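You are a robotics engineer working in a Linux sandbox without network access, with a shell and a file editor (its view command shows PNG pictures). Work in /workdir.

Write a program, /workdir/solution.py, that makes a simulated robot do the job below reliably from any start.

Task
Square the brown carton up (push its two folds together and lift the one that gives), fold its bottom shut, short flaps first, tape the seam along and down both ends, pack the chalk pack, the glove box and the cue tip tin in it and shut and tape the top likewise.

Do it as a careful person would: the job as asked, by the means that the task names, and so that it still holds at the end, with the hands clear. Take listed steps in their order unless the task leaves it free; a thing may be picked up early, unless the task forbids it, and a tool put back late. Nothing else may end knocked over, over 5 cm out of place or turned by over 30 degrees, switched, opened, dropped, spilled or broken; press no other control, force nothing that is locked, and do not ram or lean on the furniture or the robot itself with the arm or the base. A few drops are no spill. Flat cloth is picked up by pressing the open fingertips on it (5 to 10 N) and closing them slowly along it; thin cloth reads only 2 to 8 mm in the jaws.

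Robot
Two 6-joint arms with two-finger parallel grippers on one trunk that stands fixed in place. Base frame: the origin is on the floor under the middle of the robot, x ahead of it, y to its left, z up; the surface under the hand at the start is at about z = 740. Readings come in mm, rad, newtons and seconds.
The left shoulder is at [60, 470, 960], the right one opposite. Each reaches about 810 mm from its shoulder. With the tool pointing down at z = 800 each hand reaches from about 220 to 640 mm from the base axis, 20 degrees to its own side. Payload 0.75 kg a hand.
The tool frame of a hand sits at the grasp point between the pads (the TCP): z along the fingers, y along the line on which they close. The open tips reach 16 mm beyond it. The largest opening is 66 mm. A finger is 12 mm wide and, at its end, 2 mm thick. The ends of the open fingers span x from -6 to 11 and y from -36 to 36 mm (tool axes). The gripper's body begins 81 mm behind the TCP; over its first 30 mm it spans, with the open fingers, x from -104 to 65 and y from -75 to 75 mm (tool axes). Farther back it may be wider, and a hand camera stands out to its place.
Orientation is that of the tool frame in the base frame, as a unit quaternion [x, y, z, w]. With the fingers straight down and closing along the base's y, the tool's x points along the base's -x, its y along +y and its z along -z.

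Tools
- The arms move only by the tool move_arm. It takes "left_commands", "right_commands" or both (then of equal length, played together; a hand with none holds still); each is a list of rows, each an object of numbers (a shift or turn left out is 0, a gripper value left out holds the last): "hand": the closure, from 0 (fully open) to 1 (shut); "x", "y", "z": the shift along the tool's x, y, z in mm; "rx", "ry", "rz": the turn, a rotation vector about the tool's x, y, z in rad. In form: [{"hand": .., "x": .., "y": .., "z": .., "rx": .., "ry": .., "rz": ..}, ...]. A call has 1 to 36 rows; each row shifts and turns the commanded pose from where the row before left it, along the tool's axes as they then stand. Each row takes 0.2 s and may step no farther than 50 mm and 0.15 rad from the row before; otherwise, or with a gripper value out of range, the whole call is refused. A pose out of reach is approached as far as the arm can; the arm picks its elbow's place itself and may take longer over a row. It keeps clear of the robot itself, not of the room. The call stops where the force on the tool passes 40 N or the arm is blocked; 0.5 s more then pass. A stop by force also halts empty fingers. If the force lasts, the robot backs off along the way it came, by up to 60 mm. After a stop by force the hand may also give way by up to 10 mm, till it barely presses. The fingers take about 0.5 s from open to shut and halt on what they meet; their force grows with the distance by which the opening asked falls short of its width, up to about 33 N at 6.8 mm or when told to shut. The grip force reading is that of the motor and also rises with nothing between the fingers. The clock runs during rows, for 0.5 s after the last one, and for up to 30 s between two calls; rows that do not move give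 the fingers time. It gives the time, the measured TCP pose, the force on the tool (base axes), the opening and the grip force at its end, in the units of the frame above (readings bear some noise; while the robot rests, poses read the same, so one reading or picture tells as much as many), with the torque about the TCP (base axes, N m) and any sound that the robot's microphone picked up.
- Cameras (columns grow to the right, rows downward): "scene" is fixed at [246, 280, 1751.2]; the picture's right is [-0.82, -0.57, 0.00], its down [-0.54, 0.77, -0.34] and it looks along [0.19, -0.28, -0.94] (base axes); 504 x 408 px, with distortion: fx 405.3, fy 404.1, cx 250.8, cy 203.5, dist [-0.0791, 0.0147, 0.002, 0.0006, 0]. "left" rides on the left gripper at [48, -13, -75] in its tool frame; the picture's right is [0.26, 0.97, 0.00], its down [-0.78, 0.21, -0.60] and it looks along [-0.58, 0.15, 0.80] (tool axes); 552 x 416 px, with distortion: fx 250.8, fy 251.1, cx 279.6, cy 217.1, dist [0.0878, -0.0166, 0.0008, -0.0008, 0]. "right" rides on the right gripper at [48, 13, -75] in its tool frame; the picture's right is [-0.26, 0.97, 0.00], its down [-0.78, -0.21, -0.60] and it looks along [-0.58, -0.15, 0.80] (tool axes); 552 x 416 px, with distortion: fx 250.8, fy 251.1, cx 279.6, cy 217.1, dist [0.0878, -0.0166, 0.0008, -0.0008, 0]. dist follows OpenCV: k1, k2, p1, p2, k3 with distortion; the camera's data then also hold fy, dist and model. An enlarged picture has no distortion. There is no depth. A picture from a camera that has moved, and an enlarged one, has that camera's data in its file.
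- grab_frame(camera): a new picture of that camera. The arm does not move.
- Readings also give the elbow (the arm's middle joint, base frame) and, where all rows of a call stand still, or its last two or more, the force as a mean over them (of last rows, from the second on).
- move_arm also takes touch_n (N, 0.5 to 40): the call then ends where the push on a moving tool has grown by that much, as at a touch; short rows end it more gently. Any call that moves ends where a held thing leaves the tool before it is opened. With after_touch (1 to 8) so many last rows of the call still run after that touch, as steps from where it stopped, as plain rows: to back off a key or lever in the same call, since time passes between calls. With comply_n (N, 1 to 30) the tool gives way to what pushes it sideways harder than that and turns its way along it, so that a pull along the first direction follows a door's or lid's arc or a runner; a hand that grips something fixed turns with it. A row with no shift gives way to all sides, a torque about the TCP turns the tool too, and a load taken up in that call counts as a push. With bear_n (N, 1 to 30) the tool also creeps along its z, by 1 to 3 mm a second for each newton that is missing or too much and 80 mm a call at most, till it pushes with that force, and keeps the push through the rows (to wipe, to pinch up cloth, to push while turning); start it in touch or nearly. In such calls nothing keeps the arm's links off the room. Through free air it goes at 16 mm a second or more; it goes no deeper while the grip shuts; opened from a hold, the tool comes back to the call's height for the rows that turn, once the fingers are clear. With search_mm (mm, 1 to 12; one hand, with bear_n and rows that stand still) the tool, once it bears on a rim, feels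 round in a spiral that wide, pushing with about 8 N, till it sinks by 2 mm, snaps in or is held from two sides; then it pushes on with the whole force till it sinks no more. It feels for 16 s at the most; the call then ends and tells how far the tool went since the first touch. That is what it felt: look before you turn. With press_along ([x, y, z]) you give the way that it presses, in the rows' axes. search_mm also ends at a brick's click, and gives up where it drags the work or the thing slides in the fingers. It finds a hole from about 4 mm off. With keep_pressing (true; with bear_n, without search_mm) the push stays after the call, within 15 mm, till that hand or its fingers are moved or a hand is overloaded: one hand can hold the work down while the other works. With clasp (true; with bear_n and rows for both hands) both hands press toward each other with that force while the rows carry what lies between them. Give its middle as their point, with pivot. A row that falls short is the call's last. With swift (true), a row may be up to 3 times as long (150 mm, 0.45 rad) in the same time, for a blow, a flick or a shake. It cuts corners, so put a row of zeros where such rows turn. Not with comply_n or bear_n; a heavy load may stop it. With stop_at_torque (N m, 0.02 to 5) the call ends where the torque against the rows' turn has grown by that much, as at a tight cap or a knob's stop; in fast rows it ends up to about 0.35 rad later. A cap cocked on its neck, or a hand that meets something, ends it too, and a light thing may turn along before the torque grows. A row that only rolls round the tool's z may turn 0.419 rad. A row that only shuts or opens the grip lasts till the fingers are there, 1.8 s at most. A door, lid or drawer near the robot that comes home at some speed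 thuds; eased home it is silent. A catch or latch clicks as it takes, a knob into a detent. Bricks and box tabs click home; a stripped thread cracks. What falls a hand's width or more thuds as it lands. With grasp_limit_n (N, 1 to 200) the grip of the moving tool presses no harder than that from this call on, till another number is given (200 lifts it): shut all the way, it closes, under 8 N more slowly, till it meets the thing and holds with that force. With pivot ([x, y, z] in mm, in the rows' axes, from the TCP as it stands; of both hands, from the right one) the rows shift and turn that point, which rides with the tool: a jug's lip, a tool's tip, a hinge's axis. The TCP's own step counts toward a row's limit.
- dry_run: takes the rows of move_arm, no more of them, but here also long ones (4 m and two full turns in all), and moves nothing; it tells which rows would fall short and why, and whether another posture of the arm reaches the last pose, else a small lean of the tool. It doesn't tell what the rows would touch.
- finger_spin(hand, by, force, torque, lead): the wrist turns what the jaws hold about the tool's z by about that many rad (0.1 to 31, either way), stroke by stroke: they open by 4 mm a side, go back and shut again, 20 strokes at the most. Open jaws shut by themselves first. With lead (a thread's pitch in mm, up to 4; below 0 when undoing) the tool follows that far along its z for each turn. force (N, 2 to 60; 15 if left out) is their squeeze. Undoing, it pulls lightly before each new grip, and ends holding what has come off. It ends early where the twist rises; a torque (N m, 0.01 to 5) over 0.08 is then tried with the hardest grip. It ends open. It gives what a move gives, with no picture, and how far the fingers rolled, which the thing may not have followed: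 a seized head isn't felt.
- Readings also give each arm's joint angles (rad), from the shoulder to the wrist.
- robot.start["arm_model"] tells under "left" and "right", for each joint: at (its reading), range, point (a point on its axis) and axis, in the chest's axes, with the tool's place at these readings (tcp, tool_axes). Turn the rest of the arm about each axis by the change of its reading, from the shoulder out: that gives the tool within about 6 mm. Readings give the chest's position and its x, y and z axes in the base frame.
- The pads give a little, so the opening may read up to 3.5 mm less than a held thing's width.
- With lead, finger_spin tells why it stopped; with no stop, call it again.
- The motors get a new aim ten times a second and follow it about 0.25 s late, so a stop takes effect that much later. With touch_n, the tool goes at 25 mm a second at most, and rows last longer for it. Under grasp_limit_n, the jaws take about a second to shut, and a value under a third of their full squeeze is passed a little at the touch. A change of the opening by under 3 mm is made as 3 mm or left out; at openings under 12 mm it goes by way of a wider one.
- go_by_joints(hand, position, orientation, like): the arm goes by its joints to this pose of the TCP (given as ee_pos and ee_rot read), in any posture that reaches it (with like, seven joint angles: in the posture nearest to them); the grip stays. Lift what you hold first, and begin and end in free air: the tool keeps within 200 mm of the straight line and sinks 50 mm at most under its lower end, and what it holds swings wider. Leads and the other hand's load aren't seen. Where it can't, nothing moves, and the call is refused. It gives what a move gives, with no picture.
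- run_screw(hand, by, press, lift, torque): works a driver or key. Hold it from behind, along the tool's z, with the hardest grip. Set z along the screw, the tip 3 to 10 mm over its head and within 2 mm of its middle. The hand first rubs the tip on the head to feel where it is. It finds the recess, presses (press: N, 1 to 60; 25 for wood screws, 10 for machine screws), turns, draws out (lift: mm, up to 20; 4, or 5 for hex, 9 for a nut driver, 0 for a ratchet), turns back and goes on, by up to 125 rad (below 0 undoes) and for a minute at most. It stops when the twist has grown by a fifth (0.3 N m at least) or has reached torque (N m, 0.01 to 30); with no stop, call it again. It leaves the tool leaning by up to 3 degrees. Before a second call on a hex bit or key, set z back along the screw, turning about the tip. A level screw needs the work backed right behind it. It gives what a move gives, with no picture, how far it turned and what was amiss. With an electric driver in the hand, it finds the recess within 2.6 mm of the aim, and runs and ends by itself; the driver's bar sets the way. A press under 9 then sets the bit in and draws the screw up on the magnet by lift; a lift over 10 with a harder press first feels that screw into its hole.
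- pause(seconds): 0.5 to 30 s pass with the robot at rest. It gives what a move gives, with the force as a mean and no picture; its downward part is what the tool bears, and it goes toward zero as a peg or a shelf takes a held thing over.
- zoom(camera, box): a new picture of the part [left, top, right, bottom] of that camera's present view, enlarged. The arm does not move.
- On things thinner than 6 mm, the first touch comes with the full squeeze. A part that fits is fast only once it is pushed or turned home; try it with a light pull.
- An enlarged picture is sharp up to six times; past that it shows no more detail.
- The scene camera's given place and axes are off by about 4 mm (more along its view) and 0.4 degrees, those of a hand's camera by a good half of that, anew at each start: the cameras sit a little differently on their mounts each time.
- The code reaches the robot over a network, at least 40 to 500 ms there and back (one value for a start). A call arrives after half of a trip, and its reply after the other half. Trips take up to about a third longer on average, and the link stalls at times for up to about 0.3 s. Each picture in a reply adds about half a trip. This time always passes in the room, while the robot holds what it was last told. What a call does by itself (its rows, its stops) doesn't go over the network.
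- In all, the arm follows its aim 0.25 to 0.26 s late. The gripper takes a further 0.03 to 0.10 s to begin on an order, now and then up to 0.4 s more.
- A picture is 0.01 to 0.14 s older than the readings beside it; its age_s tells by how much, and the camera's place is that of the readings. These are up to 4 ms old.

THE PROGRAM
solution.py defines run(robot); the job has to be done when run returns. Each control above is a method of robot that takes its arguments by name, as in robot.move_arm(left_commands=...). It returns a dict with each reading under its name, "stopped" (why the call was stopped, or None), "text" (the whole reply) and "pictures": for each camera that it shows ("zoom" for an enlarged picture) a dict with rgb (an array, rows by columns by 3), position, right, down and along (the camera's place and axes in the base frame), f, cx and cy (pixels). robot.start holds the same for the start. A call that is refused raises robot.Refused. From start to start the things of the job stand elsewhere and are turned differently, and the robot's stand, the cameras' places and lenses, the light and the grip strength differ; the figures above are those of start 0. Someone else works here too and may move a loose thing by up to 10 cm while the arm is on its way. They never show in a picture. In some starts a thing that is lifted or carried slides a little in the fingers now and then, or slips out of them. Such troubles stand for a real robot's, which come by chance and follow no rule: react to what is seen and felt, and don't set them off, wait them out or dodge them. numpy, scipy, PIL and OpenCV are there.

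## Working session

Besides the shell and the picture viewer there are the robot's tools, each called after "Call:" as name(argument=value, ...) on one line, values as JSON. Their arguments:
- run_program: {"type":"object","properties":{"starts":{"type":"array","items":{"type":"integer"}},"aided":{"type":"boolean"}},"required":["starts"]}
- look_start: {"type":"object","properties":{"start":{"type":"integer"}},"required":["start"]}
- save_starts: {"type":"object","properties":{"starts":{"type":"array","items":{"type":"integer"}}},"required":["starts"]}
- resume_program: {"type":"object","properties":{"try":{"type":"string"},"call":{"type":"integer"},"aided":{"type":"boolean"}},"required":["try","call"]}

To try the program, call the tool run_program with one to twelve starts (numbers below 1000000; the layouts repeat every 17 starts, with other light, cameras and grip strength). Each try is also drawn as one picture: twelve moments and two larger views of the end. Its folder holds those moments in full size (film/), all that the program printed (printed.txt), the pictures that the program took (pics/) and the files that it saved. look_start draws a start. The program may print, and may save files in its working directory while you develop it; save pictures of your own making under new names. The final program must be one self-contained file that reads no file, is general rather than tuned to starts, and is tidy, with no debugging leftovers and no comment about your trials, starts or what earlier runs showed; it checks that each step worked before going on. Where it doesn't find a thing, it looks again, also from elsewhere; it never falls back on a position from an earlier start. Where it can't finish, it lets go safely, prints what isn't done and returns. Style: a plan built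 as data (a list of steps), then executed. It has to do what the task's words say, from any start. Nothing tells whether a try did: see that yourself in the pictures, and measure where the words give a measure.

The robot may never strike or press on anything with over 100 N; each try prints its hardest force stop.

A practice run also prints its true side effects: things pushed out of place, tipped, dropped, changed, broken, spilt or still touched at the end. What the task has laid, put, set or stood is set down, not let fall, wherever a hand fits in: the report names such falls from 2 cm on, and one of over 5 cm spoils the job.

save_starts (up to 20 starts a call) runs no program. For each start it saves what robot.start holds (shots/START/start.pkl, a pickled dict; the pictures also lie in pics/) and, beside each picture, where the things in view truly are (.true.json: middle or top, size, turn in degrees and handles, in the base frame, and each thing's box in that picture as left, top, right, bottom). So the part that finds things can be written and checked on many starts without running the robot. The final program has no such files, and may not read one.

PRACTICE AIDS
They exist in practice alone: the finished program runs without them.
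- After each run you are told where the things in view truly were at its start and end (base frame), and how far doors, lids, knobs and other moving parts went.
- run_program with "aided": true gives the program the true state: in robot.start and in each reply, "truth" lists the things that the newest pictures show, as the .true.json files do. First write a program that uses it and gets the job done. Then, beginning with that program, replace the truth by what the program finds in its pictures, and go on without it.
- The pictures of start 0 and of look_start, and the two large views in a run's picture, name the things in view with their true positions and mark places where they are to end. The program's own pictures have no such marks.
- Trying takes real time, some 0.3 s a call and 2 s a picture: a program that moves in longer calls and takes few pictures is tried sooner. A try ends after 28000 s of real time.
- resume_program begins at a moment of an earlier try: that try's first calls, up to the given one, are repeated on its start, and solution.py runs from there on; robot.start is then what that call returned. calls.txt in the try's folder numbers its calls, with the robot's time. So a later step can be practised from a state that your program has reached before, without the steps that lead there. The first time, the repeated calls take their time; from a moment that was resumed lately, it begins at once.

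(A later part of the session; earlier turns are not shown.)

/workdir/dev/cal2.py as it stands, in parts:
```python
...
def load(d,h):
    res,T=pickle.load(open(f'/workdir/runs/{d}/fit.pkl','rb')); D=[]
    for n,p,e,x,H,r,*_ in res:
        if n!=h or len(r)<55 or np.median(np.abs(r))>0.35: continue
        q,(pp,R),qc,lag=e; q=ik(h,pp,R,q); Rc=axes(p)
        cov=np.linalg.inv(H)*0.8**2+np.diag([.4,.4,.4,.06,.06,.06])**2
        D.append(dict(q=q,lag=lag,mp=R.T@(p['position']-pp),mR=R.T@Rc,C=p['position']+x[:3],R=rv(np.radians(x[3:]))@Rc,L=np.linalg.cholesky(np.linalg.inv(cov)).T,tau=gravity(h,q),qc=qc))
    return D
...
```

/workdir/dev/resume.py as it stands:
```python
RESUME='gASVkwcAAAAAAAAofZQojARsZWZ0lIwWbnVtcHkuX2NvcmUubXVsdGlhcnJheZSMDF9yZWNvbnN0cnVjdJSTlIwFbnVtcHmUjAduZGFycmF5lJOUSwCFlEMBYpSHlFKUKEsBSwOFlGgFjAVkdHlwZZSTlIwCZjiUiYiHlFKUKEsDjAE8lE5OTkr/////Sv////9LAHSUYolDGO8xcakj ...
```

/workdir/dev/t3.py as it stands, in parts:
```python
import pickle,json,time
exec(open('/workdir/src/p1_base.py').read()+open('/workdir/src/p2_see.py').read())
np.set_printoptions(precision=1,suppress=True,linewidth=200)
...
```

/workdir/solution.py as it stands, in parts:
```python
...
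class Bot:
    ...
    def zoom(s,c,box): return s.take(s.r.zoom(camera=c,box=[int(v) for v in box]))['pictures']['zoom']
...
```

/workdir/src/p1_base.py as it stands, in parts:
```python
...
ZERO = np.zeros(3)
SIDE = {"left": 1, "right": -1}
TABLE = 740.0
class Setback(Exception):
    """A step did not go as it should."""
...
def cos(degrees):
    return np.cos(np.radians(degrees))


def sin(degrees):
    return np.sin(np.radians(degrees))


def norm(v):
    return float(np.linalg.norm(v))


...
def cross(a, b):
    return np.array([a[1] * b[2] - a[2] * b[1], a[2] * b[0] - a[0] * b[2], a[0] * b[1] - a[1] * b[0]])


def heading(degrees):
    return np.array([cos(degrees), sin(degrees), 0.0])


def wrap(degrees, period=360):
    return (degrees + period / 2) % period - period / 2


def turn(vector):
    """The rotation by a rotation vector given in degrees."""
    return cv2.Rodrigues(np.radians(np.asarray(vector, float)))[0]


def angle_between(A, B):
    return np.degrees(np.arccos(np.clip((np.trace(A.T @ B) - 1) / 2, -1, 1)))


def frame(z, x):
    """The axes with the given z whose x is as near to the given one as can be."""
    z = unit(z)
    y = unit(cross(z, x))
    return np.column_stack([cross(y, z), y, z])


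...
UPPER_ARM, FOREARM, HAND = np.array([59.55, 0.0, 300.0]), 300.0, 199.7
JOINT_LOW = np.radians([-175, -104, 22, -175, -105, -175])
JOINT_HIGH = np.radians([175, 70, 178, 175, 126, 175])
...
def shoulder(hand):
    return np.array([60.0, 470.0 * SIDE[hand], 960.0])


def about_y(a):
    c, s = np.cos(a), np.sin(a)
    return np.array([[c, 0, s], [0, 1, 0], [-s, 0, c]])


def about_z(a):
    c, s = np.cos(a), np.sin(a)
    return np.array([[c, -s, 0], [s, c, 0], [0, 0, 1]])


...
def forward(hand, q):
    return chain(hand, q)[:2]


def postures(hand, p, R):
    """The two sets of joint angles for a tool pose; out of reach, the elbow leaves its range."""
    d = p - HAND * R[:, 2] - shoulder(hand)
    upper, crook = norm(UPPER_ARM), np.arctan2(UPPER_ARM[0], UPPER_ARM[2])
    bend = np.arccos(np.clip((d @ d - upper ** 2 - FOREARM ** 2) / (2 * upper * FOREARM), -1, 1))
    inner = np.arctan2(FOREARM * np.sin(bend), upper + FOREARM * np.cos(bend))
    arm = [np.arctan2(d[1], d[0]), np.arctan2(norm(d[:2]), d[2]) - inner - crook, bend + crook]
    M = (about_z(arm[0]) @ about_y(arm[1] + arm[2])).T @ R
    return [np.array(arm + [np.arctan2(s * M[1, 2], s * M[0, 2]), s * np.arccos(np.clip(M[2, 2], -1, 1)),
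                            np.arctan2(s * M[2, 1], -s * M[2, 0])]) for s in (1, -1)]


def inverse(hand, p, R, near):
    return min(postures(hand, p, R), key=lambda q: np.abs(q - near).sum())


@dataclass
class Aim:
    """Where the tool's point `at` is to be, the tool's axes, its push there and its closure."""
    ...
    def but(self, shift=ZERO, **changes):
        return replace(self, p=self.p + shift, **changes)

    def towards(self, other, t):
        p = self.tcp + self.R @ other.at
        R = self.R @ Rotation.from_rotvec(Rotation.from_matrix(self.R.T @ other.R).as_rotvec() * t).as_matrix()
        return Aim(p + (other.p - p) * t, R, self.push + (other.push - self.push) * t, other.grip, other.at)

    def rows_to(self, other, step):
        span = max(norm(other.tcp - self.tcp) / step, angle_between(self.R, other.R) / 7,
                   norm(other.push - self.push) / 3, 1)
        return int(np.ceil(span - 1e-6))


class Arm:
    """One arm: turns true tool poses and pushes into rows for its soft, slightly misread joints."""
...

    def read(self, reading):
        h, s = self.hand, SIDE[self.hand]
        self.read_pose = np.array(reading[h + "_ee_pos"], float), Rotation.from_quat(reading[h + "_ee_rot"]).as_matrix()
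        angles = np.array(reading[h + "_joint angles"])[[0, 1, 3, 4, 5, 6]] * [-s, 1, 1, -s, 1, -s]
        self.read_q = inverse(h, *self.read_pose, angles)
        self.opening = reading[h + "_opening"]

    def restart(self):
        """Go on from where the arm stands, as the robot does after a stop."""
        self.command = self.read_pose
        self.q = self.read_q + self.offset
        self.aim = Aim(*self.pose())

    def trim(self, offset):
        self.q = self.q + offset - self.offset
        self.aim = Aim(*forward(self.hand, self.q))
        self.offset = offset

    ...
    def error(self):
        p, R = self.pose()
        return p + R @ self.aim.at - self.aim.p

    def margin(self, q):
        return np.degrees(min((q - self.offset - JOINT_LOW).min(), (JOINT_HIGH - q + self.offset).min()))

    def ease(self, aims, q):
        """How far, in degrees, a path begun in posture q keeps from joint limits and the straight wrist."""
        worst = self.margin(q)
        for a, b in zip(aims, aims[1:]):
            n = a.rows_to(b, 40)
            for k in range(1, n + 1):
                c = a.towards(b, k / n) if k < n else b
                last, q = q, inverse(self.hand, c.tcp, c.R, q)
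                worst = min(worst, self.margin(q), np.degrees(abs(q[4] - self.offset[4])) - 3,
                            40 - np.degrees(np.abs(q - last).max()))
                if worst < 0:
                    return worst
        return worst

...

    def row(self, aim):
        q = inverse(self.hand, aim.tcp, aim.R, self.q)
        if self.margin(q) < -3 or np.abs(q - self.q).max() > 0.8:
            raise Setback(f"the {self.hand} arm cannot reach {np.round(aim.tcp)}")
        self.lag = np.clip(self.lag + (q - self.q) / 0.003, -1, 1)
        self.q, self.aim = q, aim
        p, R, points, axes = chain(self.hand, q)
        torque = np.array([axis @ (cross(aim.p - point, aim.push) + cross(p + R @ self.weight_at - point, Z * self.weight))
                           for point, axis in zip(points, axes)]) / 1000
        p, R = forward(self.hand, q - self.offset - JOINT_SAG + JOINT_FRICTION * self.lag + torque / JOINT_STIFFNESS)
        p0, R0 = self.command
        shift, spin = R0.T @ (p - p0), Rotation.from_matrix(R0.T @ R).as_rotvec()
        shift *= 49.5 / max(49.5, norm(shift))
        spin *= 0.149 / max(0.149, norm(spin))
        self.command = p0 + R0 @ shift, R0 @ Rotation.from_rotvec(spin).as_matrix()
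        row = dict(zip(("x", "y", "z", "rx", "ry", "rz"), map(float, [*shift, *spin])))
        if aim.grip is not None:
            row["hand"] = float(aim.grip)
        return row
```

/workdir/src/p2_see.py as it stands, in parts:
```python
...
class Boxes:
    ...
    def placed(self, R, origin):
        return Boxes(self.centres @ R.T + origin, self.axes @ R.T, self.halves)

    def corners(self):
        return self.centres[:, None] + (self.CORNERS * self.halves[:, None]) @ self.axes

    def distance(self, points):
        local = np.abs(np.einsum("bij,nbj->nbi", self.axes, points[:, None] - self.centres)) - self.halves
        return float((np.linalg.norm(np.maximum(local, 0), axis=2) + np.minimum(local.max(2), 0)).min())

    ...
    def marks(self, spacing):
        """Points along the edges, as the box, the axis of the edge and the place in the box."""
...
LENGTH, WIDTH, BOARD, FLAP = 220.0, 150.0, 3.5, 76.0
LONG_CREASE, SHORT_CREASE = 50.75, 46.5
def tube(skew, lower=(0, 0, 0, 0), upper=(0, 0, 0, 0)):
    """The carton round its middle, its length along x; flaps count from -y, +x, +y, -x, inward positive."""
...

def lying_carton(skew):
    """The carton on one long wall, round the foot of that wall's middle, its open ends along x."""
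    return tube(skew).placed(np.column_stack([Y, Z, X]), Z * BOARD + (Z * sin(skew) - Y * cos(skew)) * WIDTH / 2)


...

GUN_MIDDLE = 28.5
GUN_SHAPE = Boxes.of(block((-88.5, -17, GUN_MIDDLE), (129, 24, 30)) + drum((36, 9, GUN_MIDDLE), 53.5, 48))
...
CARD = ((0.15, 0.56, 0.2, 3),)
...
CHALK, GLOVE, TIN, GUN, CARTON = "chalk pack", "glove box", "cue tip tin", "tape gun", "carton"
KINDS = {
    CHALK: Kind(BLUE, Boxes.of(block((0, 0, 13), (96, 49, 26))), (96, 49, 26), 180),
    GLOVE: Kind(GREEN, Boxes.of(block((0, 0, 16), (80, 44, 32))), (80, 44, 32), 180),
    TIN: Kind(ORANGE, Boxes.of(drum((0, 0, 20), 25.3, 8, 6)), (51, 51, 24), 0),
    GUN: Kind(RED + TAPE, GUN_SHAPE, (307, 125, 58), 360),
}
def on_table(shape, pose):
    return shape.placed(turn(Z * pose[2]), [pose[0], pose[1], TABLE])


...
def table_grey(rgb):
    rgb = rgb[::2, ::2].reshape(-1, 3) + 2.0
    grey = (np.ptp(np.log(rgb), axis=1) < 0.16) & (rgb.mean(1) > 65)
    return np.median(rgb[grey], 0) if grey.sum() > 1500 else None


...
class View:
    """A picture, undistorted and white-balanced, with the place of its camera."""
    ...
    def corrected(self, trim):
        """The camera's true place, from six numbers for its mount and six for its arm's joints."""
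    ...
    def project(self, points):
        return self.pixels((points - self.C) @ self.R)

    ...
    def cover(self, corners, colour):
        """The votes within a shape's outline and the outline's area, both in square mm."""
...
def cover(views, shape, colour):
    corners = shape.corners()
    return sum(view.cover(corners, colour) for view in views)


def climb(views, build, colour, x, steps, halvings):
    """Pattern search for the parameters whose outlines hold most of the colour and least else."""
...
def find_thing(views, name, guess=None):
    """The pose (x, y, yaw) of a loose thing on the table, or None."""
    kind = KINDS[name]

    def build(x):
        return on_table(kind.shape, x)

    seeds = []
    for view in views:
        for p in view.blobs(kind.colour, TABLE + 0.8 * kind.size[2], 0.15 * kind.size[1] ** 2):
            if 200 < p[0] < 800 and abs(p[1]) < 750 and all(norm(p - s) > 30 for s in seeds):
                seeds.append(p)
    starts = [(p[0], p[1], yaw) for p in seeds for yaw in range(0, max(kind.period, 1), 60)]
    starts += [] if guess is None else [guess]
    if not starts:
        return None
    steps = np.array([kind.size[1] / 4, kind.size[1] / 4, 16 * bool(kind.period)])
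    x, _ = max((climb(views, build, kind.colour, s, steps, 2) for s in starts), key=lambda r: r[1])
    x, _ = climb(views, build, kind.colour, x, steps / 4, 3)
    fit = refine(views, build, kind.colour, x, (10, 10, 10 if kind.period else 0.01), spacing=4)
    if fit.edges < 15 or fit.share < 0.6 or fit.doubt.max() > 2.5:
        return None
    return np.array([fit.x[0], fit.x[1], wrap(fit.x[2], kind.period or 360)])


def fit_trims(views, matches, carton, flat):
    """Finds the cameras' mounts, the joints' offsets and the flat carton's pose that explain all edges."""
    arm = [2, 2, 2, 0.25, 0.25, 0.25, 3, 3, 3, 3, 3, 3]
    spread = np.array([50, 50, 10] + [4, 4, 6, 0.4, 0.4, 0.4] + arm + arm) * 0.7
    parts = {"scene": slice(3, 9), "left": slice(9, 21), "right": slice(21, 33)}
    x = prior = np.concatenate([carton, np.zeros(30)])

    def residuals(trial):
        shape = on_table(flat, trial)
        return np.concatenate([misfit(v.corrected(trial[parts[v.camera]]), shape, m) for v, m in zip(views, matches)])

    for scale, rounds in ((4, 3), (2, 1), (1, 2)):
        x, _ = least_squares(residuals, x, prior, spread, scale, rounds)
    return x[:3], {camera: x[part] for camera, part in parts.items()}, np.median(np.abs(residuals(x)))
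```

```bash
cd /workdir; python3 - <<'E'
s=open('src/p1_base.py').read()
a=s.index('def postures('); b=s.index('@dataclass\nclass Aim')
s=s[:a]+'''def inverse(hand, p, R):
    """The joint angles for a tool pose; out of reach, the elbow leaves its range."""
    d = p - HAND * R[:, 2] - shoulder(hand)
    upper, crook = norm(UPPER_ARM), np.arctan2(UPPER_ARM[0], UPPER_ARM[2])
    bend = np.arccos(np.clip((d @ d - upper ** 2 - FOREARM ** 2) / (2 * upper * FOREARM), -1, 1))
    inner = np.arctan2(FOREARM * np.sin(bend), upper + FOREARM * np.cos(bend))
    arm = [np.arctan2(d[1], d[0]), np.arctan2(norm(d[:2]), d[2]) - inner - crook, bend + crook]
    M = (about_z(arm[0]) @ about_y(arm[1] + arm[2])).T @ R
    return np.array(arm + [np.arctan2(M[1, 2], M[0, 2]), np.arccos(np.clip(M[2, 2], -1, 1)), np.arctan2(M[2, 1], -M[2, 0])])


'''+s[b:]
s=s.replace('JOINT_LOW = np.radians([-175, -104, 22, -175, -105, -175])','JOINT_LOW = np.radians([-175, -104, 22, -175, 6, -175])')
a=s.index('    def read(self'); b=s.index('    def restart')
s=s[:a]+'''    def read(self, reading):
        h = self.hand
        self.read_pose = np.array(reading[h + "_ee_pos"], float), Rotation.from_quat(reading[h + "_ee_rot"]).as_matrix()
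        self.read_q = inverse(h, *self.read_pose)
        self.opening = reading[h + "_opening"]

'''+s[b:]
a=s.index('    def ease(self'); b=s.index('    def row(self')
s=s[:a]+'''    def joints_for(self, aim):
        return inverse(self.hand, aim.tcp, aim.R)

    def ease(self, aims):
        """How far, in degrees, a path keeps from the joints' limits and from jumps of the wrist."""
        q = self.joints_for(aims[0])
        worst = self.margin(q)
        for a, b in zip(aims, aims[1:]):
            n = a.rows_to(b, 40)
            for k in range(1, n + 1):
                if worst < 0:
                    return worst
                last, q = q, self.joints_for(a.towards(b, k / n))
                worst = min(worst, self.margin(q), 45 - np.degrees(np.abs(q - last).max()))
        return worst

'''+s[b:]
s=s.replace("q = inverse(self.hand, aim.tcp, aim.R, self.q)\n        if self.margin","q = self.joints_for(aim)\n        if self.margin")
open('src/p1_base.py','w').write(s)
s=open('src/p2_see.py').read()
a=s.index('def lying_carton'); b=s.index('GUN_MIDDLE =')
s=s[:a]+'''LYING, INVERTED, UPRIGHT = "lying", "inverted", "upright"
MIDDLE = {INVERTED: 126.25, UPRIGHT: 52.5}


@dataclass
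class Carton:
    """The carton's stance, pose, skew and upper flaps.

    Lying, the pose is that of the wall it lies on, with the open ends along the heading;
    else it is that of its middle, with the seam along the heading.
    """
    stance: str
    pose: np.ndarray
    skew: float = 90.0
    flaps: tuple = (0, 0, 0, 0)

    @property
    def axes(self):
        return heading(self.pose[2]), heading(self.pose[2] + 90)

    @property
    def crease(self):
        return TABLE + MIDDLE[self.stance] + LONG_CREASE

    def point(self, along, across, z):
        ahead, left = self.axes
        return np.array([self.pose[0], self.pose[1], z]) + ahead * along + left * across

    def local(self, point):
        return np.array([(point - self.point(0, 0, 0)) @ axis for axis in self.axes])

    def numbers(self):
        return np.array([*self.pose, self.skew, *self.flaps], float)

    def given(self, numbers):
        return Carton(self.stance, np.array(numbers[:3]), numbers[3], tuple(numbers[4:]))

    def shape(self):
        if self.stance == LYING:
            middle = Z * BOARD + (Z * sin(self.skew) - Y * cos(self.skew)) * WIDTH / 2
            return on_table(tube(self.skew).placed(np.column_stack([Y, Z, X]), middle), self.pose)
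        lower = (90 if self.stance == UPRIGHT else 0,) * 4
        return on_table(tube(self.skew, lower, self.flaps).placed(np.eye(3), Z * MIDDLE[self.stance]), self.pose)


'''+s[b:]
s=s.replace('''    x, _ = climb(views, build, kind.colour, x, steps / 4, 3)
    fit = refine(views, build, kind.colour, x, (10, 10, 10 if kind.period else 0.01), spacing=4)
    if fit.edges < 15 or fit.share < 0.6 or fit.doubt.max() > 2.5:
        return None
    return np.array([fit.x[0], fit.x[1], wrap(fit.x[2], kind.period or 360)])
''','''    x, _ = climb(views, build, kind.colour, x, steps / 4, 3)
    fit = refine(views, build, kind.colour, x, (10, 10, 10 if kind.period else 0.01), spacing=4)
    seen = max(view.cover(build(fit.x).corners(), kind.colour)[0] for view in views)
    if fit.edges < 15 or fit.share < 0.6 or fit.doubt.max() > 2 or seen < 0.3 * kind.size[1] ** 2:
        return None
    return np.array([fit.x[0], fit.x[1], wrap(fit.x[2], kind.period or 360)])


def find_carton(views, expected):
    """The carton near where and how it is expected, or None."""
    def build(x):
        return expected.given(x).shape()

    standing = expected.stance != LYING
    skew = 0 if standing or expected.skew < 10 else 8
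    x, _ = climb(views, build, CARD, expected.numbers(), (20, 20, 8, skew, 0, 0, 0, 0), 3)
    for i in range(4, 8) if standing else ():
        trials = [np.where(np.arange(8) == i, angle, x) for angle in range(-48, 91, 6)] + [x]
        x = max(trials, key=lambda t: cover(views, build(t), CARD)[0] - 6 * abs(t[i] - x[i]))
    x, _ = climb(views, build, CARD, x, (3, 3, 1.5, skew / 4) + (4 * standing,) * 4, 2)
    fit = refine(views, build, CARD, x, (10, 10, 5, 3 if standing else 0.05 + skew) + (8,) * 4)
    if fit.edges < 50 or fit.share < 0.7 or fit.doubt[:3].max() > 1.5:
        return None
    return expected.given(fit.x)
''')
s=s.replace('''def fit_trims(views, matches, carton, flat):''','''def edges_of(view, shape):
    """Matches a shape in a view whose camera is only roughly placed; None if it does not fit well."""
    def build(x):
        return shape.placed(np.eye(3), x[:3] - view.C).placed(turn(x[3:]), view.C)

    fit = refine([view], build, CARD, np.zeros(6), (20, 20, 20, 6, 6, 6), (30, 16, 8, 4, 3))
    return fit.matches[0] if fit.edges >= 50 and fit.share > 0.85 else None


def fit_trims(views, matches, carton):''')
s=s.replace('''    x = prior = np.concatenate([carton, np.zeros(30)])
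''','''    x = prior = np.concatenate([carton.pose, np.zeros(30)])
    flat = replace(carton, pose=ZERO).shape().placed(np.eye(3), -Z * TABLE)
''')
open('src/p2_see.py','w').write(s)
E
cat > src/p3_job.py <<'E'


# ---------------------------------------------------------------- moving and looking

def mirrored(*points):
    return [(x, s * y, z) for x, y, z in points for s in (1, -1)]


HAND_POINTS = np.array(mirrored((-6, 35, 16), (11, 35, 16), (0, 41, -3), (0, 49, -25), (0, 62, -65), (22, 75, -85),
                                (-22, 75, -85), (-60, 30, -85), (-104, 30, -85), (-104, 30, -130), (65, 30, -72),
                                (0, 35, -200)), float)
LOOKOUTS = {"left": ((290, 250, 1130), (400, 200, 1170), (250, 130, 1160)),
            "right": ((290, -330, 1150), (420, -320, 1170), (240, -220, 1170))}
WORK_SPOT = np.array([410.0, -50, 820])


def camera_mount(hand):
    """The place and the axes (right, down, along) of a hand's camera in its tool frame."""
    s = SIDE[hand]
    return np.array([48.0, -13 * s, -75]), frame([-0.577, 0.153 * s, 0.802], [0.256 * s, 0.967, 0])


def gaze(hand, eye, target, right=None):
    """The aim that puts a hand's camera at `eye` with the target in the part of the picture clear of the fingers."""
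    place, axes = camera_mount(hand)
    line = np.asarray(target, float) - eye
    right = cross(Z, np.asarray(target) - shoulder(hand)) if right is None else right
    R = frame(line, right) @ turn(-X * 17) @ axes.T
    return Aim(eye - R @ place, R)


def room_left(points, floor):
    """How far points keep from the floor height, the leaflet at the back and the robot's platform."""
    x, _, z = points.T
    back = np.where(points[:, 1] < 330, 630 + 0.25 * (z - TABLE) - x, 99)
    return min((z - floor).min(), back.min(), np.maximum(x - 195, z - 855).min())


class Job:
    """The robot, its arms and what is known of the things on the table."""

    def __init__(self, robot):
        self.robot = robot
        self.arms = {hand: Arm(hand, robot.start) for hand in SIDE}
        self.trims = {"scene": np.zeros(6), "left": np.zeros(12), "right": np.zeros(12)}
        self.greys = {camera: [] for camera in self.trims}
        self.scene = None
        self.carton = Carton(LYING, np.array([400.0, -60, 0]), 2.0)
        self.things = {}
        self.packed = []
        self.gun_home = None
        self.held = {}
        self.sounds = ""

    def take(self, reply):
        if "left_ee_pos" in reply:
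            for arm in self.arms.values():
                arm.read(reply)
        self.sounds += " ".join(str(value) for key, value in reply.items() if "sound" in key)
        return reply

    def wait(self, seconds):
        self.take(self.robot.pause(seconds=seconds))

    def play(self, paths, **options):
        """Runs one aim a row for each hand given; a stop on the way is a setback."""
        n = max(map(len, paths.values()))
        for first in range(0, n, 36):
            try:
                rows = {hand + "_commands": [self.arms[hand].row(path[min(i, len(path) - 1)])
                                             for i in range(first, min(n, first + 36))] for hand, path in paths.items()}
                stopped = self.take(self.robot.move_arm(**rows, **options))["stopped"]
            except (Setback, self.robot.Refused) as trouble:
                stopped = str(trouble)
            if stopped:
                for hand in paths:
                    self.arms[hand].restart()
                raise Setback(f"a move was stopped: {stopped}")

    def move(self, step=35, hold=0, **aims):
        """Straight moves through the aims of one hand or of both in step; `step` is in mm a row, per leg."""
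        aims = {hand: v if isinstance(v, list) else [v] for hand, v in aims.items()}
        steps = step if isinstance(step, tuple) else (step,)
        paths, here = {hand: [] for hand in aims}, {hand: self.arms[hand].aim for hand in aims}
        for leg in range(max(map(len, aims.values()))):
            there = {hand: v[min(leg, len(v) - 1)] for hand, v in aims.items()}
            n = max(here[hand].rows_to(there[hand], steps[min(leg, len(steps) - 1)]) for hand in aims)
            for hand in aims:
                paths[hand] += [here[hand].towards(there[hand], k / n) for k in range(1, n + 1)]
            here = there
        self.play({hand: path + path[-1:] * hold for hand, path in paths.items()})

    def grip(self, hand, closure, rows=4, **options):
        self.play({hand: [self.arms[hand].aim.but(grip=closure)] * rows}, **options)

    def hand_points(self, hand, q):
        p, R = forward(hand, q)
        return p + np.vstack([HAND_POINTS, self.arms[hand].carried]) @ R.T

    def route(self, hand, goal, others):
        """A path by the joints to the goal, raised as far as it takes to keep clear of everything."""
        arm, carton = self.arms[hand], self.carton.shape()
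        start, end = arm.q, arm.joints_for(goal)
        if arm.margin(end) < -3:
            raise Setback(f"the {hand} arm cannot reach {np.round(goal.tcp)}")

        def clearance(q):
            points = self.hand_points(hand, q)
            apart = np.linalg.norm(points[:, None] - others, axis=2).min(initial=999) - 60
            return min(room_left(points, TABLE + 50), carton.distance(points) - 10, apart)

        def raised(q, lift):
            return q - lift * np.array([0, 1, -0.4, 0, 0, 0])

        def fill(stops):
            path = []
            for a, b in zip(stops, stops[1:]):
                poses = [Aim(*forward(hand, a + (b - a) * t)) for t in np.linspace(0, 1, 9)]
                span = max(max(norm(v.p - u.p) / 36, angle_between(u.R, v.R) / 7) for u, v in zip(poses, poses[1:]))
                n = int(np.ceil(max(8 * span, np.abs(b - a).max() / 0.2, 1)))
                path += [a + (b - a) * k / n for k in range(1, n + 1)]
            return path

        enough, best = min(20, clearance(start) - 2, clearance(end) - 2), (-np.inf, [])
        for up, over in ((0, 0), (0, 0.2), (0.2, 0), (0.2, 0.2), (0, 0.45), (0.45, 0), (0.45, 0.45), (0.75, 0.75)):
            path = fill([start] + [raised(start, up)] * bool(up) + [raised(end, over)] * bool(over) + [end])
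            best = max(best, (min(map(clearance, path)), path), key=lambda option: option[0])
            if best[0] >= enough:
                break
        return [Aim(*forward(hand, q), grip=goal.grip) for q in best[1][:-1]] + [goal]

    def travel(self, **goals):
        """Free moves of one hand or both to their goals."""
        still = [self.hand_points(hand, arm.q) for hand, arm in self.arms.items() if hand not in goals]
        others = np.vstack(still + [np.zeros((0, 3))])
        self.play({hand: self.route(hand, goal, others) for hand, goal in goals.items()})

    def look_out(self, target=WORK_SPOT, hands=tuple(SIDE), choice=0):
        goals = {hand: gaze(hand, np.array(LOOKOUTS[hand][choice], float), target) for hand in hands}
        goals = {hand: goal for hand, goal in goals.items()
                 if np.abs(self.arms[hand].joints_for(goal) - self.arms[hand].q).max() > 0.05}
        if goals:
            self.travel(**goals)

    def view(self, camera, box=None):
        """A new view from a camera, whole or enlarged."""
        if box is None:
            picture = self.take(self.robot.grab_frame(camera=camera))["pictures"][camera]
            grey = table_grey(picture["rgb"])
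            self.greys[camera] += [] if grey is None else [grey]
        else:
            picture = self.take(self.robot.zoom(camera=camera, box=box))["pictures"]["zoom"]
        white = np.median(self.greys[camera] or [np.full(3, 135.0)], 0)
        view = View(camera, picture, white, self.arms[camera].read_q if camera in SIDE else None)
        view.C, view.R = view.corrected(self.trims[camera])
        if camera == "scene" and box is None:
            self.scene = view
        return view

    def views(self, target, radius, hands=tuple(SIDE)):
        """Views from the hands as they stand, and from the scene camera enlarged round the target."""
        middle = self.scene.project(target)
        half = radius * self.scene.f / norm(target - self.scene.C) * self.scene.size / self.scene.size[1]
        low, high = np.maximum(middle - half, 0), np.minimum(middle + half, self.scene.size)
        scene = [self.view("scene", [int(v) for v in (*low, *high)])] if (high - low > 20).all() else []
        return scene + [self.view(hand) for hand in hands]

    def carton_middle(self):
        c = self.carton
        if c.stance == LYING:
            return c.point(0, -75 * cos(c.skew), TABLE + 75 * sin(c.skew))
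        return c.point(0, 0, c.crease - 40)

    def glance_at_carton(self, hands=tuple(SIDE)):
        """The carton as it shows from where the hands are, or None."""
        return find_carton(self.views(self.carton_middle(), 250, hands), self.carton)

    def locate_carton(self, hands=tuple(SIDE)):
        for choice in range(3):
            self.look_out(self.carton_middle(), hands, choice)
            found = self.glance_at_carton(hands)
            if found:
                self.carton = found
                return found
        raise Setback("the carton is not to be seen as it should be")

    def approach_carton(self, hovers):
        """Brings the hands to their hovers by the carton, and follows it if it has been moved meanwhile."""
        for _ in range(4):
            goals = hovers(self.carton)
            self.travel(**goals)
            found = self.glance_at_carton()
            if found and norm(found.pose - self.carton.pose) < 4:
                return self.carton
            before = self.carton
            if norm(self.locate_carton().pose - before.pose) < 4:
                self.travel(**hovers(self.carton))
                return self.carton
        raise Setback("the carton does not stay put")

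    def locate(self, names, hand):
        """Finds loose things, looking with one hand from place after place until all are seen."""
        middle = np.array([470.0, 200 if hand == "left" else -460, TABLE])
        missing = list(names)
        for dx, dy, height in ((-120, 0, 380), (-20, 110, 330), (-170, -90, 330), (0, -90, 350), (-160, 150, 300)):
            eye = middle + [dx, dy * SIDE[hand], height]
            self.travel(**{hand: gaze(hand, eye, middle + [0, dy * SIDE[hand] / 2, 0]).but(grip=0)})
            views = self.views(middle, 270, [hand])
            for name in list(missing):
                found = find_thing(views, name, self.things.get(name))
                if found is not None:
                    self.things[name] = found
                    missing.remove(name)
            if not missing:
                return
        raise Setback("not to be seen: " + ", ".join(missing))

    def withdraw(self):
        """Takes all pushes off and backs the hands out along their fingers and upwards."""
        for hand, arm in self.arms.items():
            aim = Aim(*arm.pose())
            if aim.p[2] > TABLE + 300:
                continue
            for back, up in ((50, 70), (0, 90), (80, 20), (30, 20)):
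                path = [aim, aim.but(Z * up / 4 - aim.R[:, 2] * back / 2), aim.but(Z * up - aim.R[:, 2] * back)]
                if arm.ease(path) > 0:
                    self.move(12, **{hand: path})
                    break
E
cat > src/p4_steps.py <<'E'


# ---------------------------------------------------------------- calibration

def survey_postures(job, hand, count, random):
    """Varied, safe postures from which a hand's camera sees the flat carton, in a short order."""
    arm, target, found = job.arms[hand], job.carton_middle(), []
    for _ in range(20000):
        rise = random.uniform(38, 90)
        line = heading(random.uniform(0, 360)) * cos(rise) + Z * sin(rise)
        aim = gaze(hand, target + line * random.uniform(260, 400), target, random.normal(size=3))
        q = arm.joints_for(aim)
        points = job.hand_points(hand, q)
        if arm.margin(q) > 9 and abs(q[3]) < 2.3 and room_left(points, TABLE + 60) > 30 \
                and (points[:, 1] * SIDE[hand]).min() > -160:
            found.append((q, aim))
            if len(found) == count:
                break
    q = arm.q
    while found:
        found.sort(key=lambda option: np.abs((option[0] - q) * [2, 2, 2, 1, 1, 0.6]).max())
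        q, aim = found.pop(0)
        yield aim


def calibrate(job):
    """Looks at the flat carton from many sides to learn how far joints and cameras are misread."""
    random = np.random.default_rng(len(job.greys["left"]))
    aside = {hand: gaze(hand, np.array([260.0, 520 * s, 1120]), [400, 380 * s, TABLE]).but(grip=0) for hand, s in SIDE.items()}
    job.travel(**aside)
    job.view("scene")

    def overview():
        views = [job.view("scene")] + job.views(job.carton_middle(), 300, ())
        found = find_carton(views, job.carton)
        if not found:
            job.look_out()
            found = job.glance_at_carton()
            job.travel(**aside)
        if not found:
            raise Setback("the flat carton is not to be seen")
        return views[-1], found

    scene, job.carton = overview()
    shape = job.carton.shape()
    seen = [(scene, scene.match(shape, shape.marks(9), CARD, 3))]
    for hand in SIDE:
        own = []
        for aim in survey_postures(job, hand, 18, random):
            job.travel(**{hand: aim})
            view = job.view(hand)
            match = edges_of(view, shape)
            own += [(view, match)] if match else []
        job.travel(**{hand: aside[hand]})
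        if len(own) < 9:
            raise Setback(f"the {hand} camera saw too little of the carton")
        seen += own
    if norm(overview()[1].pose - job.carton.pose) > 3:
        raise Setback("the carton was moved during the survey")
    pose, trims, residual = fit_trims(*zip(*seen), job.carton)
    if residual > 0.45:
        raise Setback("the views of the carton disagree")
    job.carton.pose, job.trims = pose, trims
    for hand, arm in job.arms.items():
        arm.trim(np.radians(trims[hand][6:]))
E
cat > src/p9_plan.py <<'E'


# ---------------------------------------------------------------- the plan

Step = namedtuple("Step", "title action arguments")

PLAN = [Step(title, action, arguments) for title, action, *arguments in (
    ("learn how the arms and cameras are misread", calibrate),
)]
ATTEMPTS = 4


def carry_out(job, step):
    for _ in range(ATTEMPTS):
        try:
            step.action(job, *step.arguments)
            return True
        except Setback as setback:
            print(f"Setback in '{step.title}': {setback}")
            recover(job)
    return False


def run(robot):
    job = Job(robot)
    for i, step in enumerate(PLAN):
        if not carry_out(job, step):
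            give_up(job)
            print("Not done: " + "; ".join(s.title for s in PLAN[i:]))
            return
    print("The carton is packed and taped.")
E
cat > dev/wrap.py <<'E'

# ======================= dev wrapper
import pickle, base64, io, time, zlib, traceback
np.set_printoptions(precision=1, suppress=True, linewidth=220)
_log=open('log.txt','a'); T={}; J=[None]; NC=[0]
def print(*a): _log.write(' '.join(str(x) for x in a)+'\n'); _log.flush()
class Proxy:
    def __init__(s,r): s._r=r; s.start=r.start; s.Refused=r.Refused; s.t=r.start.get('clock',0); s.last=r.start
    def __getattr__(s,n):
        f=getattr(s._r,n)
        def g(**k):
            r=f(**k); NC[0]+=1; s.t=r.get('clock',s.t)
            if 'left_ee_pos' in r: s.last=r
            if r.get('truth'):
                for t in r['truth']: T[t['name']]=dict(t,n=NC[0])
            for key in r:
                if 'sound' in key and r[key]: print('  SOUND',s.t,str(r[key])[:100])
            if r.get('stopped'): print('  STOP',s.t,r['stopped'][:250])
            return r
        return g
class _P(pickle.Pickler):
    def persistent_id(s,o):
        if isinstance(o,Proxy): return 'robot'
        if isinstance(o,View): return 'none'
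        if isinstance(o,type) and globals().get(o.__name__) is o: return 'c'+o.__name__
class _U(pickle.Unpickler):
    def persistent_load(s,i): return s.robot if i=='robot' else None if i=='none' else globals()[i[1:]]
def dump(job,i):
    b=io.BytesIO(); _P(b).dump(job); open('states.txt','a').write(f'{i} {NC[0]} {job.robot.t} {base64.b64encode(zlib.compress(b.getvalue())).decode()}\n')
def tstate():
    s=''; c=T.get('brown carton'); n=max([t['n'] for t in T.values()]+[0])
    for k,t in sorted(T.items(),key=lambda v:v[0].split()[::-1]):
        if 'now' in t and t['n']>=n-3 and abs(t['now'])>0.9:
            w=k.split()[2:]; s+=f" {''.join(x[0] if x!='bottom' else 'B' for x in w[:-1])}{'W' if w[-1]=='wall' else ''}={t['now']:.0f}"
    return s
def tpose(c):
    n=max([t['n'] for t in T.values()]+[0]); g=lambda k:T[k] if k in T and T[k]['n']>=n-3 else None
    f=g('brown carton')
    if not f: return None
    if c.stance==LYING: return np.array([*f['centre'][:2],c.pose[2]+wrap(f['yaw']+90-c.pose[2],180)])
    yaw=c.pose[2]+wrap(f['yaw']-c.pose[2],180); w=heading(yaw+90); p=np.array(f['centre'],float); p=p+w*76.75*np.sign((c.point(0,0,0)-p)@w)
    return np.array([p[0],p[1],yaw])
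def show(tag,hands=SIDE):
    j=J[0]
    for h in hands:
        a=j.arms[h]; print(f"  {tag} t={j.robot.t:.0f} {h[0]} aim{a.aim.p} err{a.error()} re{angle_between(a.pose()[1],a.aim.R):.1f} F{np.array(j.robot.last[h+'_ft_force'])} op{a.opening}")
def snap(tag,target=None,radius=200):
    j=J[0]; j.views(j.carton_middle() if target is None else target,radius,()); t=tpose(j.carton)
    print(f'  {tag} t={j.robot.t:.0f} #{NC[0]}',None if t is None else t,'tilt',T.get('brown carton',{}).get('tilt'),tstate())
_refine=refine; LASTFIT=[None]
def refine(*a,**k): LASTFIT[0]=_refine(*a,**k); return LASTFIT[0]
def fs(): f=LASTFIT[0]; return f'n{f.edges} s{f.share:.2f} d{f.doubt[:3].max():.1f}' if f else ''
_find_carton=find_carton
def find_carton(views,e):
    c=_find_carton(views,e); x=LASTFIT[0].x; t=tpose(e.given(x))
    print(f'  carton #{NC[0]}',x,fs(),'' if c else 'REJECT','err',None if t is None else x[:3]-t,tstate()); return c
_find_thing=find_thing
def find_thing(views,name,*a,**k):
    LASTFIT[0]=None; x=_find_thing(views,name,*a,**k); t=T.get('red tape gun' if name==GUN else name)
    print(f'  {name} #{NC[0]}',x,fs(),'err',None if x is None or t is None else np.r_[x[:2]-t['centre'][:2],wrap(x[2]-t['yaw'],KINDS[name].period or 1e-6)],'' if x is not None else t and t['centre']); return x
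_fit_trims=fit_trims
def fit_trims(views,m,c):
    r=_fit_trims(views,m,c); t=tpose(c); print('  trims',len(views),f'res {r[2]:.2f}','err',None if t is None else r[0]-t,r[1]['left'][6:],r[1]['right'][6:]); return r
FIRST,LAST=0,99
def run(robot):
    px=Proxy(robot); first=0
    if robot.start.get('clock',0)>0:
        first,NC[0],_,b=RESUME; u=_U(io.BytesIO(zlib.decompress(base64.b64decode(b)))); u.robot=px; job=u.load(); job.view('scene')
    else: job=Job(px)
    J[0]=job
    for i,step in list(enumerate(PLAN))[first:LAST+1]:
        dump(job,i); print(f'== {i} {step.title} t={px.t:.0f} #{NC[0]}')
        try: ok=carry_out(job,step) if RETRY else step.action(job,*step.arguments) or True
        except Exception: print(traceback.format_exc()[-700:]); return
        if not ok: print('GAVE UP'); give_up(job); return
    dump(job,i+1); print(f'== end t={px.t:.0f} #{NC[0]}')
RETRY=False
E
cat > tools/mk.sh <<'E'
#!/bin/bash
# mk.sh [python lines appended]
cd /workdir; cat src/p*.py dev/wrap.py dev/resume.py > solution.py; for l in "$@"; do if [ -f "$l" ]; then cat "$l"; else echo "$l"; fi >> solution.py; done; python3 -c "import ast;ast.parse(open('solution.py').read())"
E
cat > tools/res.py <<'E'
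import sys,glob
d=glob.glob(f'/workdir/runs/{sys.argv[1]}*')[0]; n=int(sys.argv[2])
L=[l.split() for l in open(d+'/states.txt') if int(l.split()[0])==n][-1]
open('/workdir/dev/resume.py','w').write(f'RESUME=({n},{L[1]},{L[2]},{L[3]!r})\n')
print(d,'call',L[1],'t',L[2],[l.strip()[:60] for l in open(d+'/calls.txt') if l.split()[0]==L[1]])
E
cat > tools/lg.sh <<'E'
#!/bin/bash
# lg.sh [grep pattern] [width] : logs of the last run call
cd /workdir; n=$(ls runs | tail -1 | cut -c1-3); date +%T
for d in runs/${n}_*; do echo "--- $d"; grep -E "${1:-.}" $d/log.txt | sed -E 's/ +/ /g; s/\[ /[/g; s/\. / /g; s/\.\]/]/g' | cut -c1-${2:-170}; done
E
echo "" > dev/resume.py
cat > dev/x1.py <<'E'
def look_all(job):
    job.locate_carton(); job.locate([CHALK,GLOVE,TIN],'left'); job.locate([GUN],'right')
PLAN.append(Step('look',look_all,()))
E
tools/mk.sh dev/x1.py; python3 - <<'E'
exec(open('/workdir/solution.py').read().split('# ======================= dev')[0])
np.set_printoptions(precision=1, suppress=True, linewidth=220)
for h in SIDE:
    for e in LOOKOUTS[h]:
        a=gaze(h,np.array(e,float),WORK_SPOT); print(h,a.p,a.R[:,2],np.degrees(inverse(h,a.p,a.R)))
    s=SIDE[h]; a=gaze(h, np.array([260.0, 520 * s, 1120]), [400, 380 * s, TABLE]); print('aside',a.p,a.R[:,2],np.degrees(inverse(h,a.p,a.R)))
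    middle = np.array([470.0, 200 if h == "left" else -460, TABLE])
    for dx, dy, height in ((-120, 0, 380), (-20, 110, 330), (-170, -90, 330), (0, -90, 350), (-160, 150, 300)):
        a=gaze(h,middle + [dx, dy * s, height],middle + [0, dy * s / 2, 0]); print('loc',a.p,a.R[:,2],np.degrees(inverse(h,a.p,a.R)))
E
```

```text
left [ 322.1  179.  1084.9] [ 0.1 -0.4 -0.9] [-40.6  -8.7  99.2 -15.8  67.5  38.4]
left [ 412.6  134.  1110.1] [-0.1 -0.3 -0.9] [-35.8  25.7  46.1 -19.9 103.2  37.4]
left [ 293.6   77.8 1101.1] [ 0.2 -0.2 -1. ] [-61.7   9.6  71.3   5.7  84.2   7.3]
aside [ 307.7  486.7 1051.3] [ 0.  -0.2 -1. ] [ 14.3 -19.9 113.1 -13.   89.5  49.4]
loc [ 393.9  188.7 1042.2] [ 0.   0.2 -1. ] [-43.7  20.1  66.5   8.   99.9   2.6]
loc [474.3 285.9 986.8] [-0.2  0.  -1. ] [-21.7  29.   63.4  -5.2 100.4  22. ]
loc [356.1 108.2 999.7] [ 0.2  0.3 -0.9] [-58.3  29.   62.3  18.3  98.5 -11.9]
loc [ 487.2  108.2 1001.7] [-0.3  0.3 -0.9] [-41.6  59.6  11.2   5.2 133.6  12.8]
loc [367.1 323.4 975.7] [ 0.2 -0.1 -1. ] [-25.6  -7.9 116.1   0.2  61.   14.5]
right [ 323.9 -263.2 1100.1] [ 0.1  0.4 -0.9] [ 27.5 -15.4 102.   18.3  78.  -44.7]
right [ 430.2 -252.4 1111.5] [-0.2  0.4 -0.9] [ 19.7  16.9  60.7  24.6 105.7 -49.5]
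right [ 286.6 -171.5 1110.2] [ 0.2  0.2 -1. ] [54.9 -6.1 88.7 -4.  83.  -8.8]
aside [ 307.7 -486.7 1051.3] [ 0.   0.2 -1. ] [-14.3 -19.9 113.1  13.   89.5 -49.4]
loc [ 396.9 -459.8 1043.2] [-0. -0. -1.] [  2.   -2.7  96.5  -0.4  88.4 -14.1]
loc [ 476.6 -558.3  984.8] [-0.3  0.2 -0.9] [-15.   27.2  68.    6.7 103.4 -25. ]
loc [ 358.9 -378.2 1002.5] [ 0.1 -0.2 -1. ] [ 24.1  -9.9 112.9 -11.6  74.1   8.6]
loc [ 491.4 -378.5 1003. ] [-0.3 -0.2 -0.9] [ 14.   33.   55.2  -4.9 113.1  -8.3]
loc [ 369.3 -594.5  974.1] [ 0.1  0.3 -1. ] [-31.7  -2.2 111.   17.2  73.  -49.3]
```

```bash
cd /workdir; sed -i 's/(0, -90, 350), (-160, 150, 300)/(-80, -70, 300), (-160, 150, 300)/' src/p3_job.py; tools/mk.sh dev/x1.py
```

```text
(no output)
```

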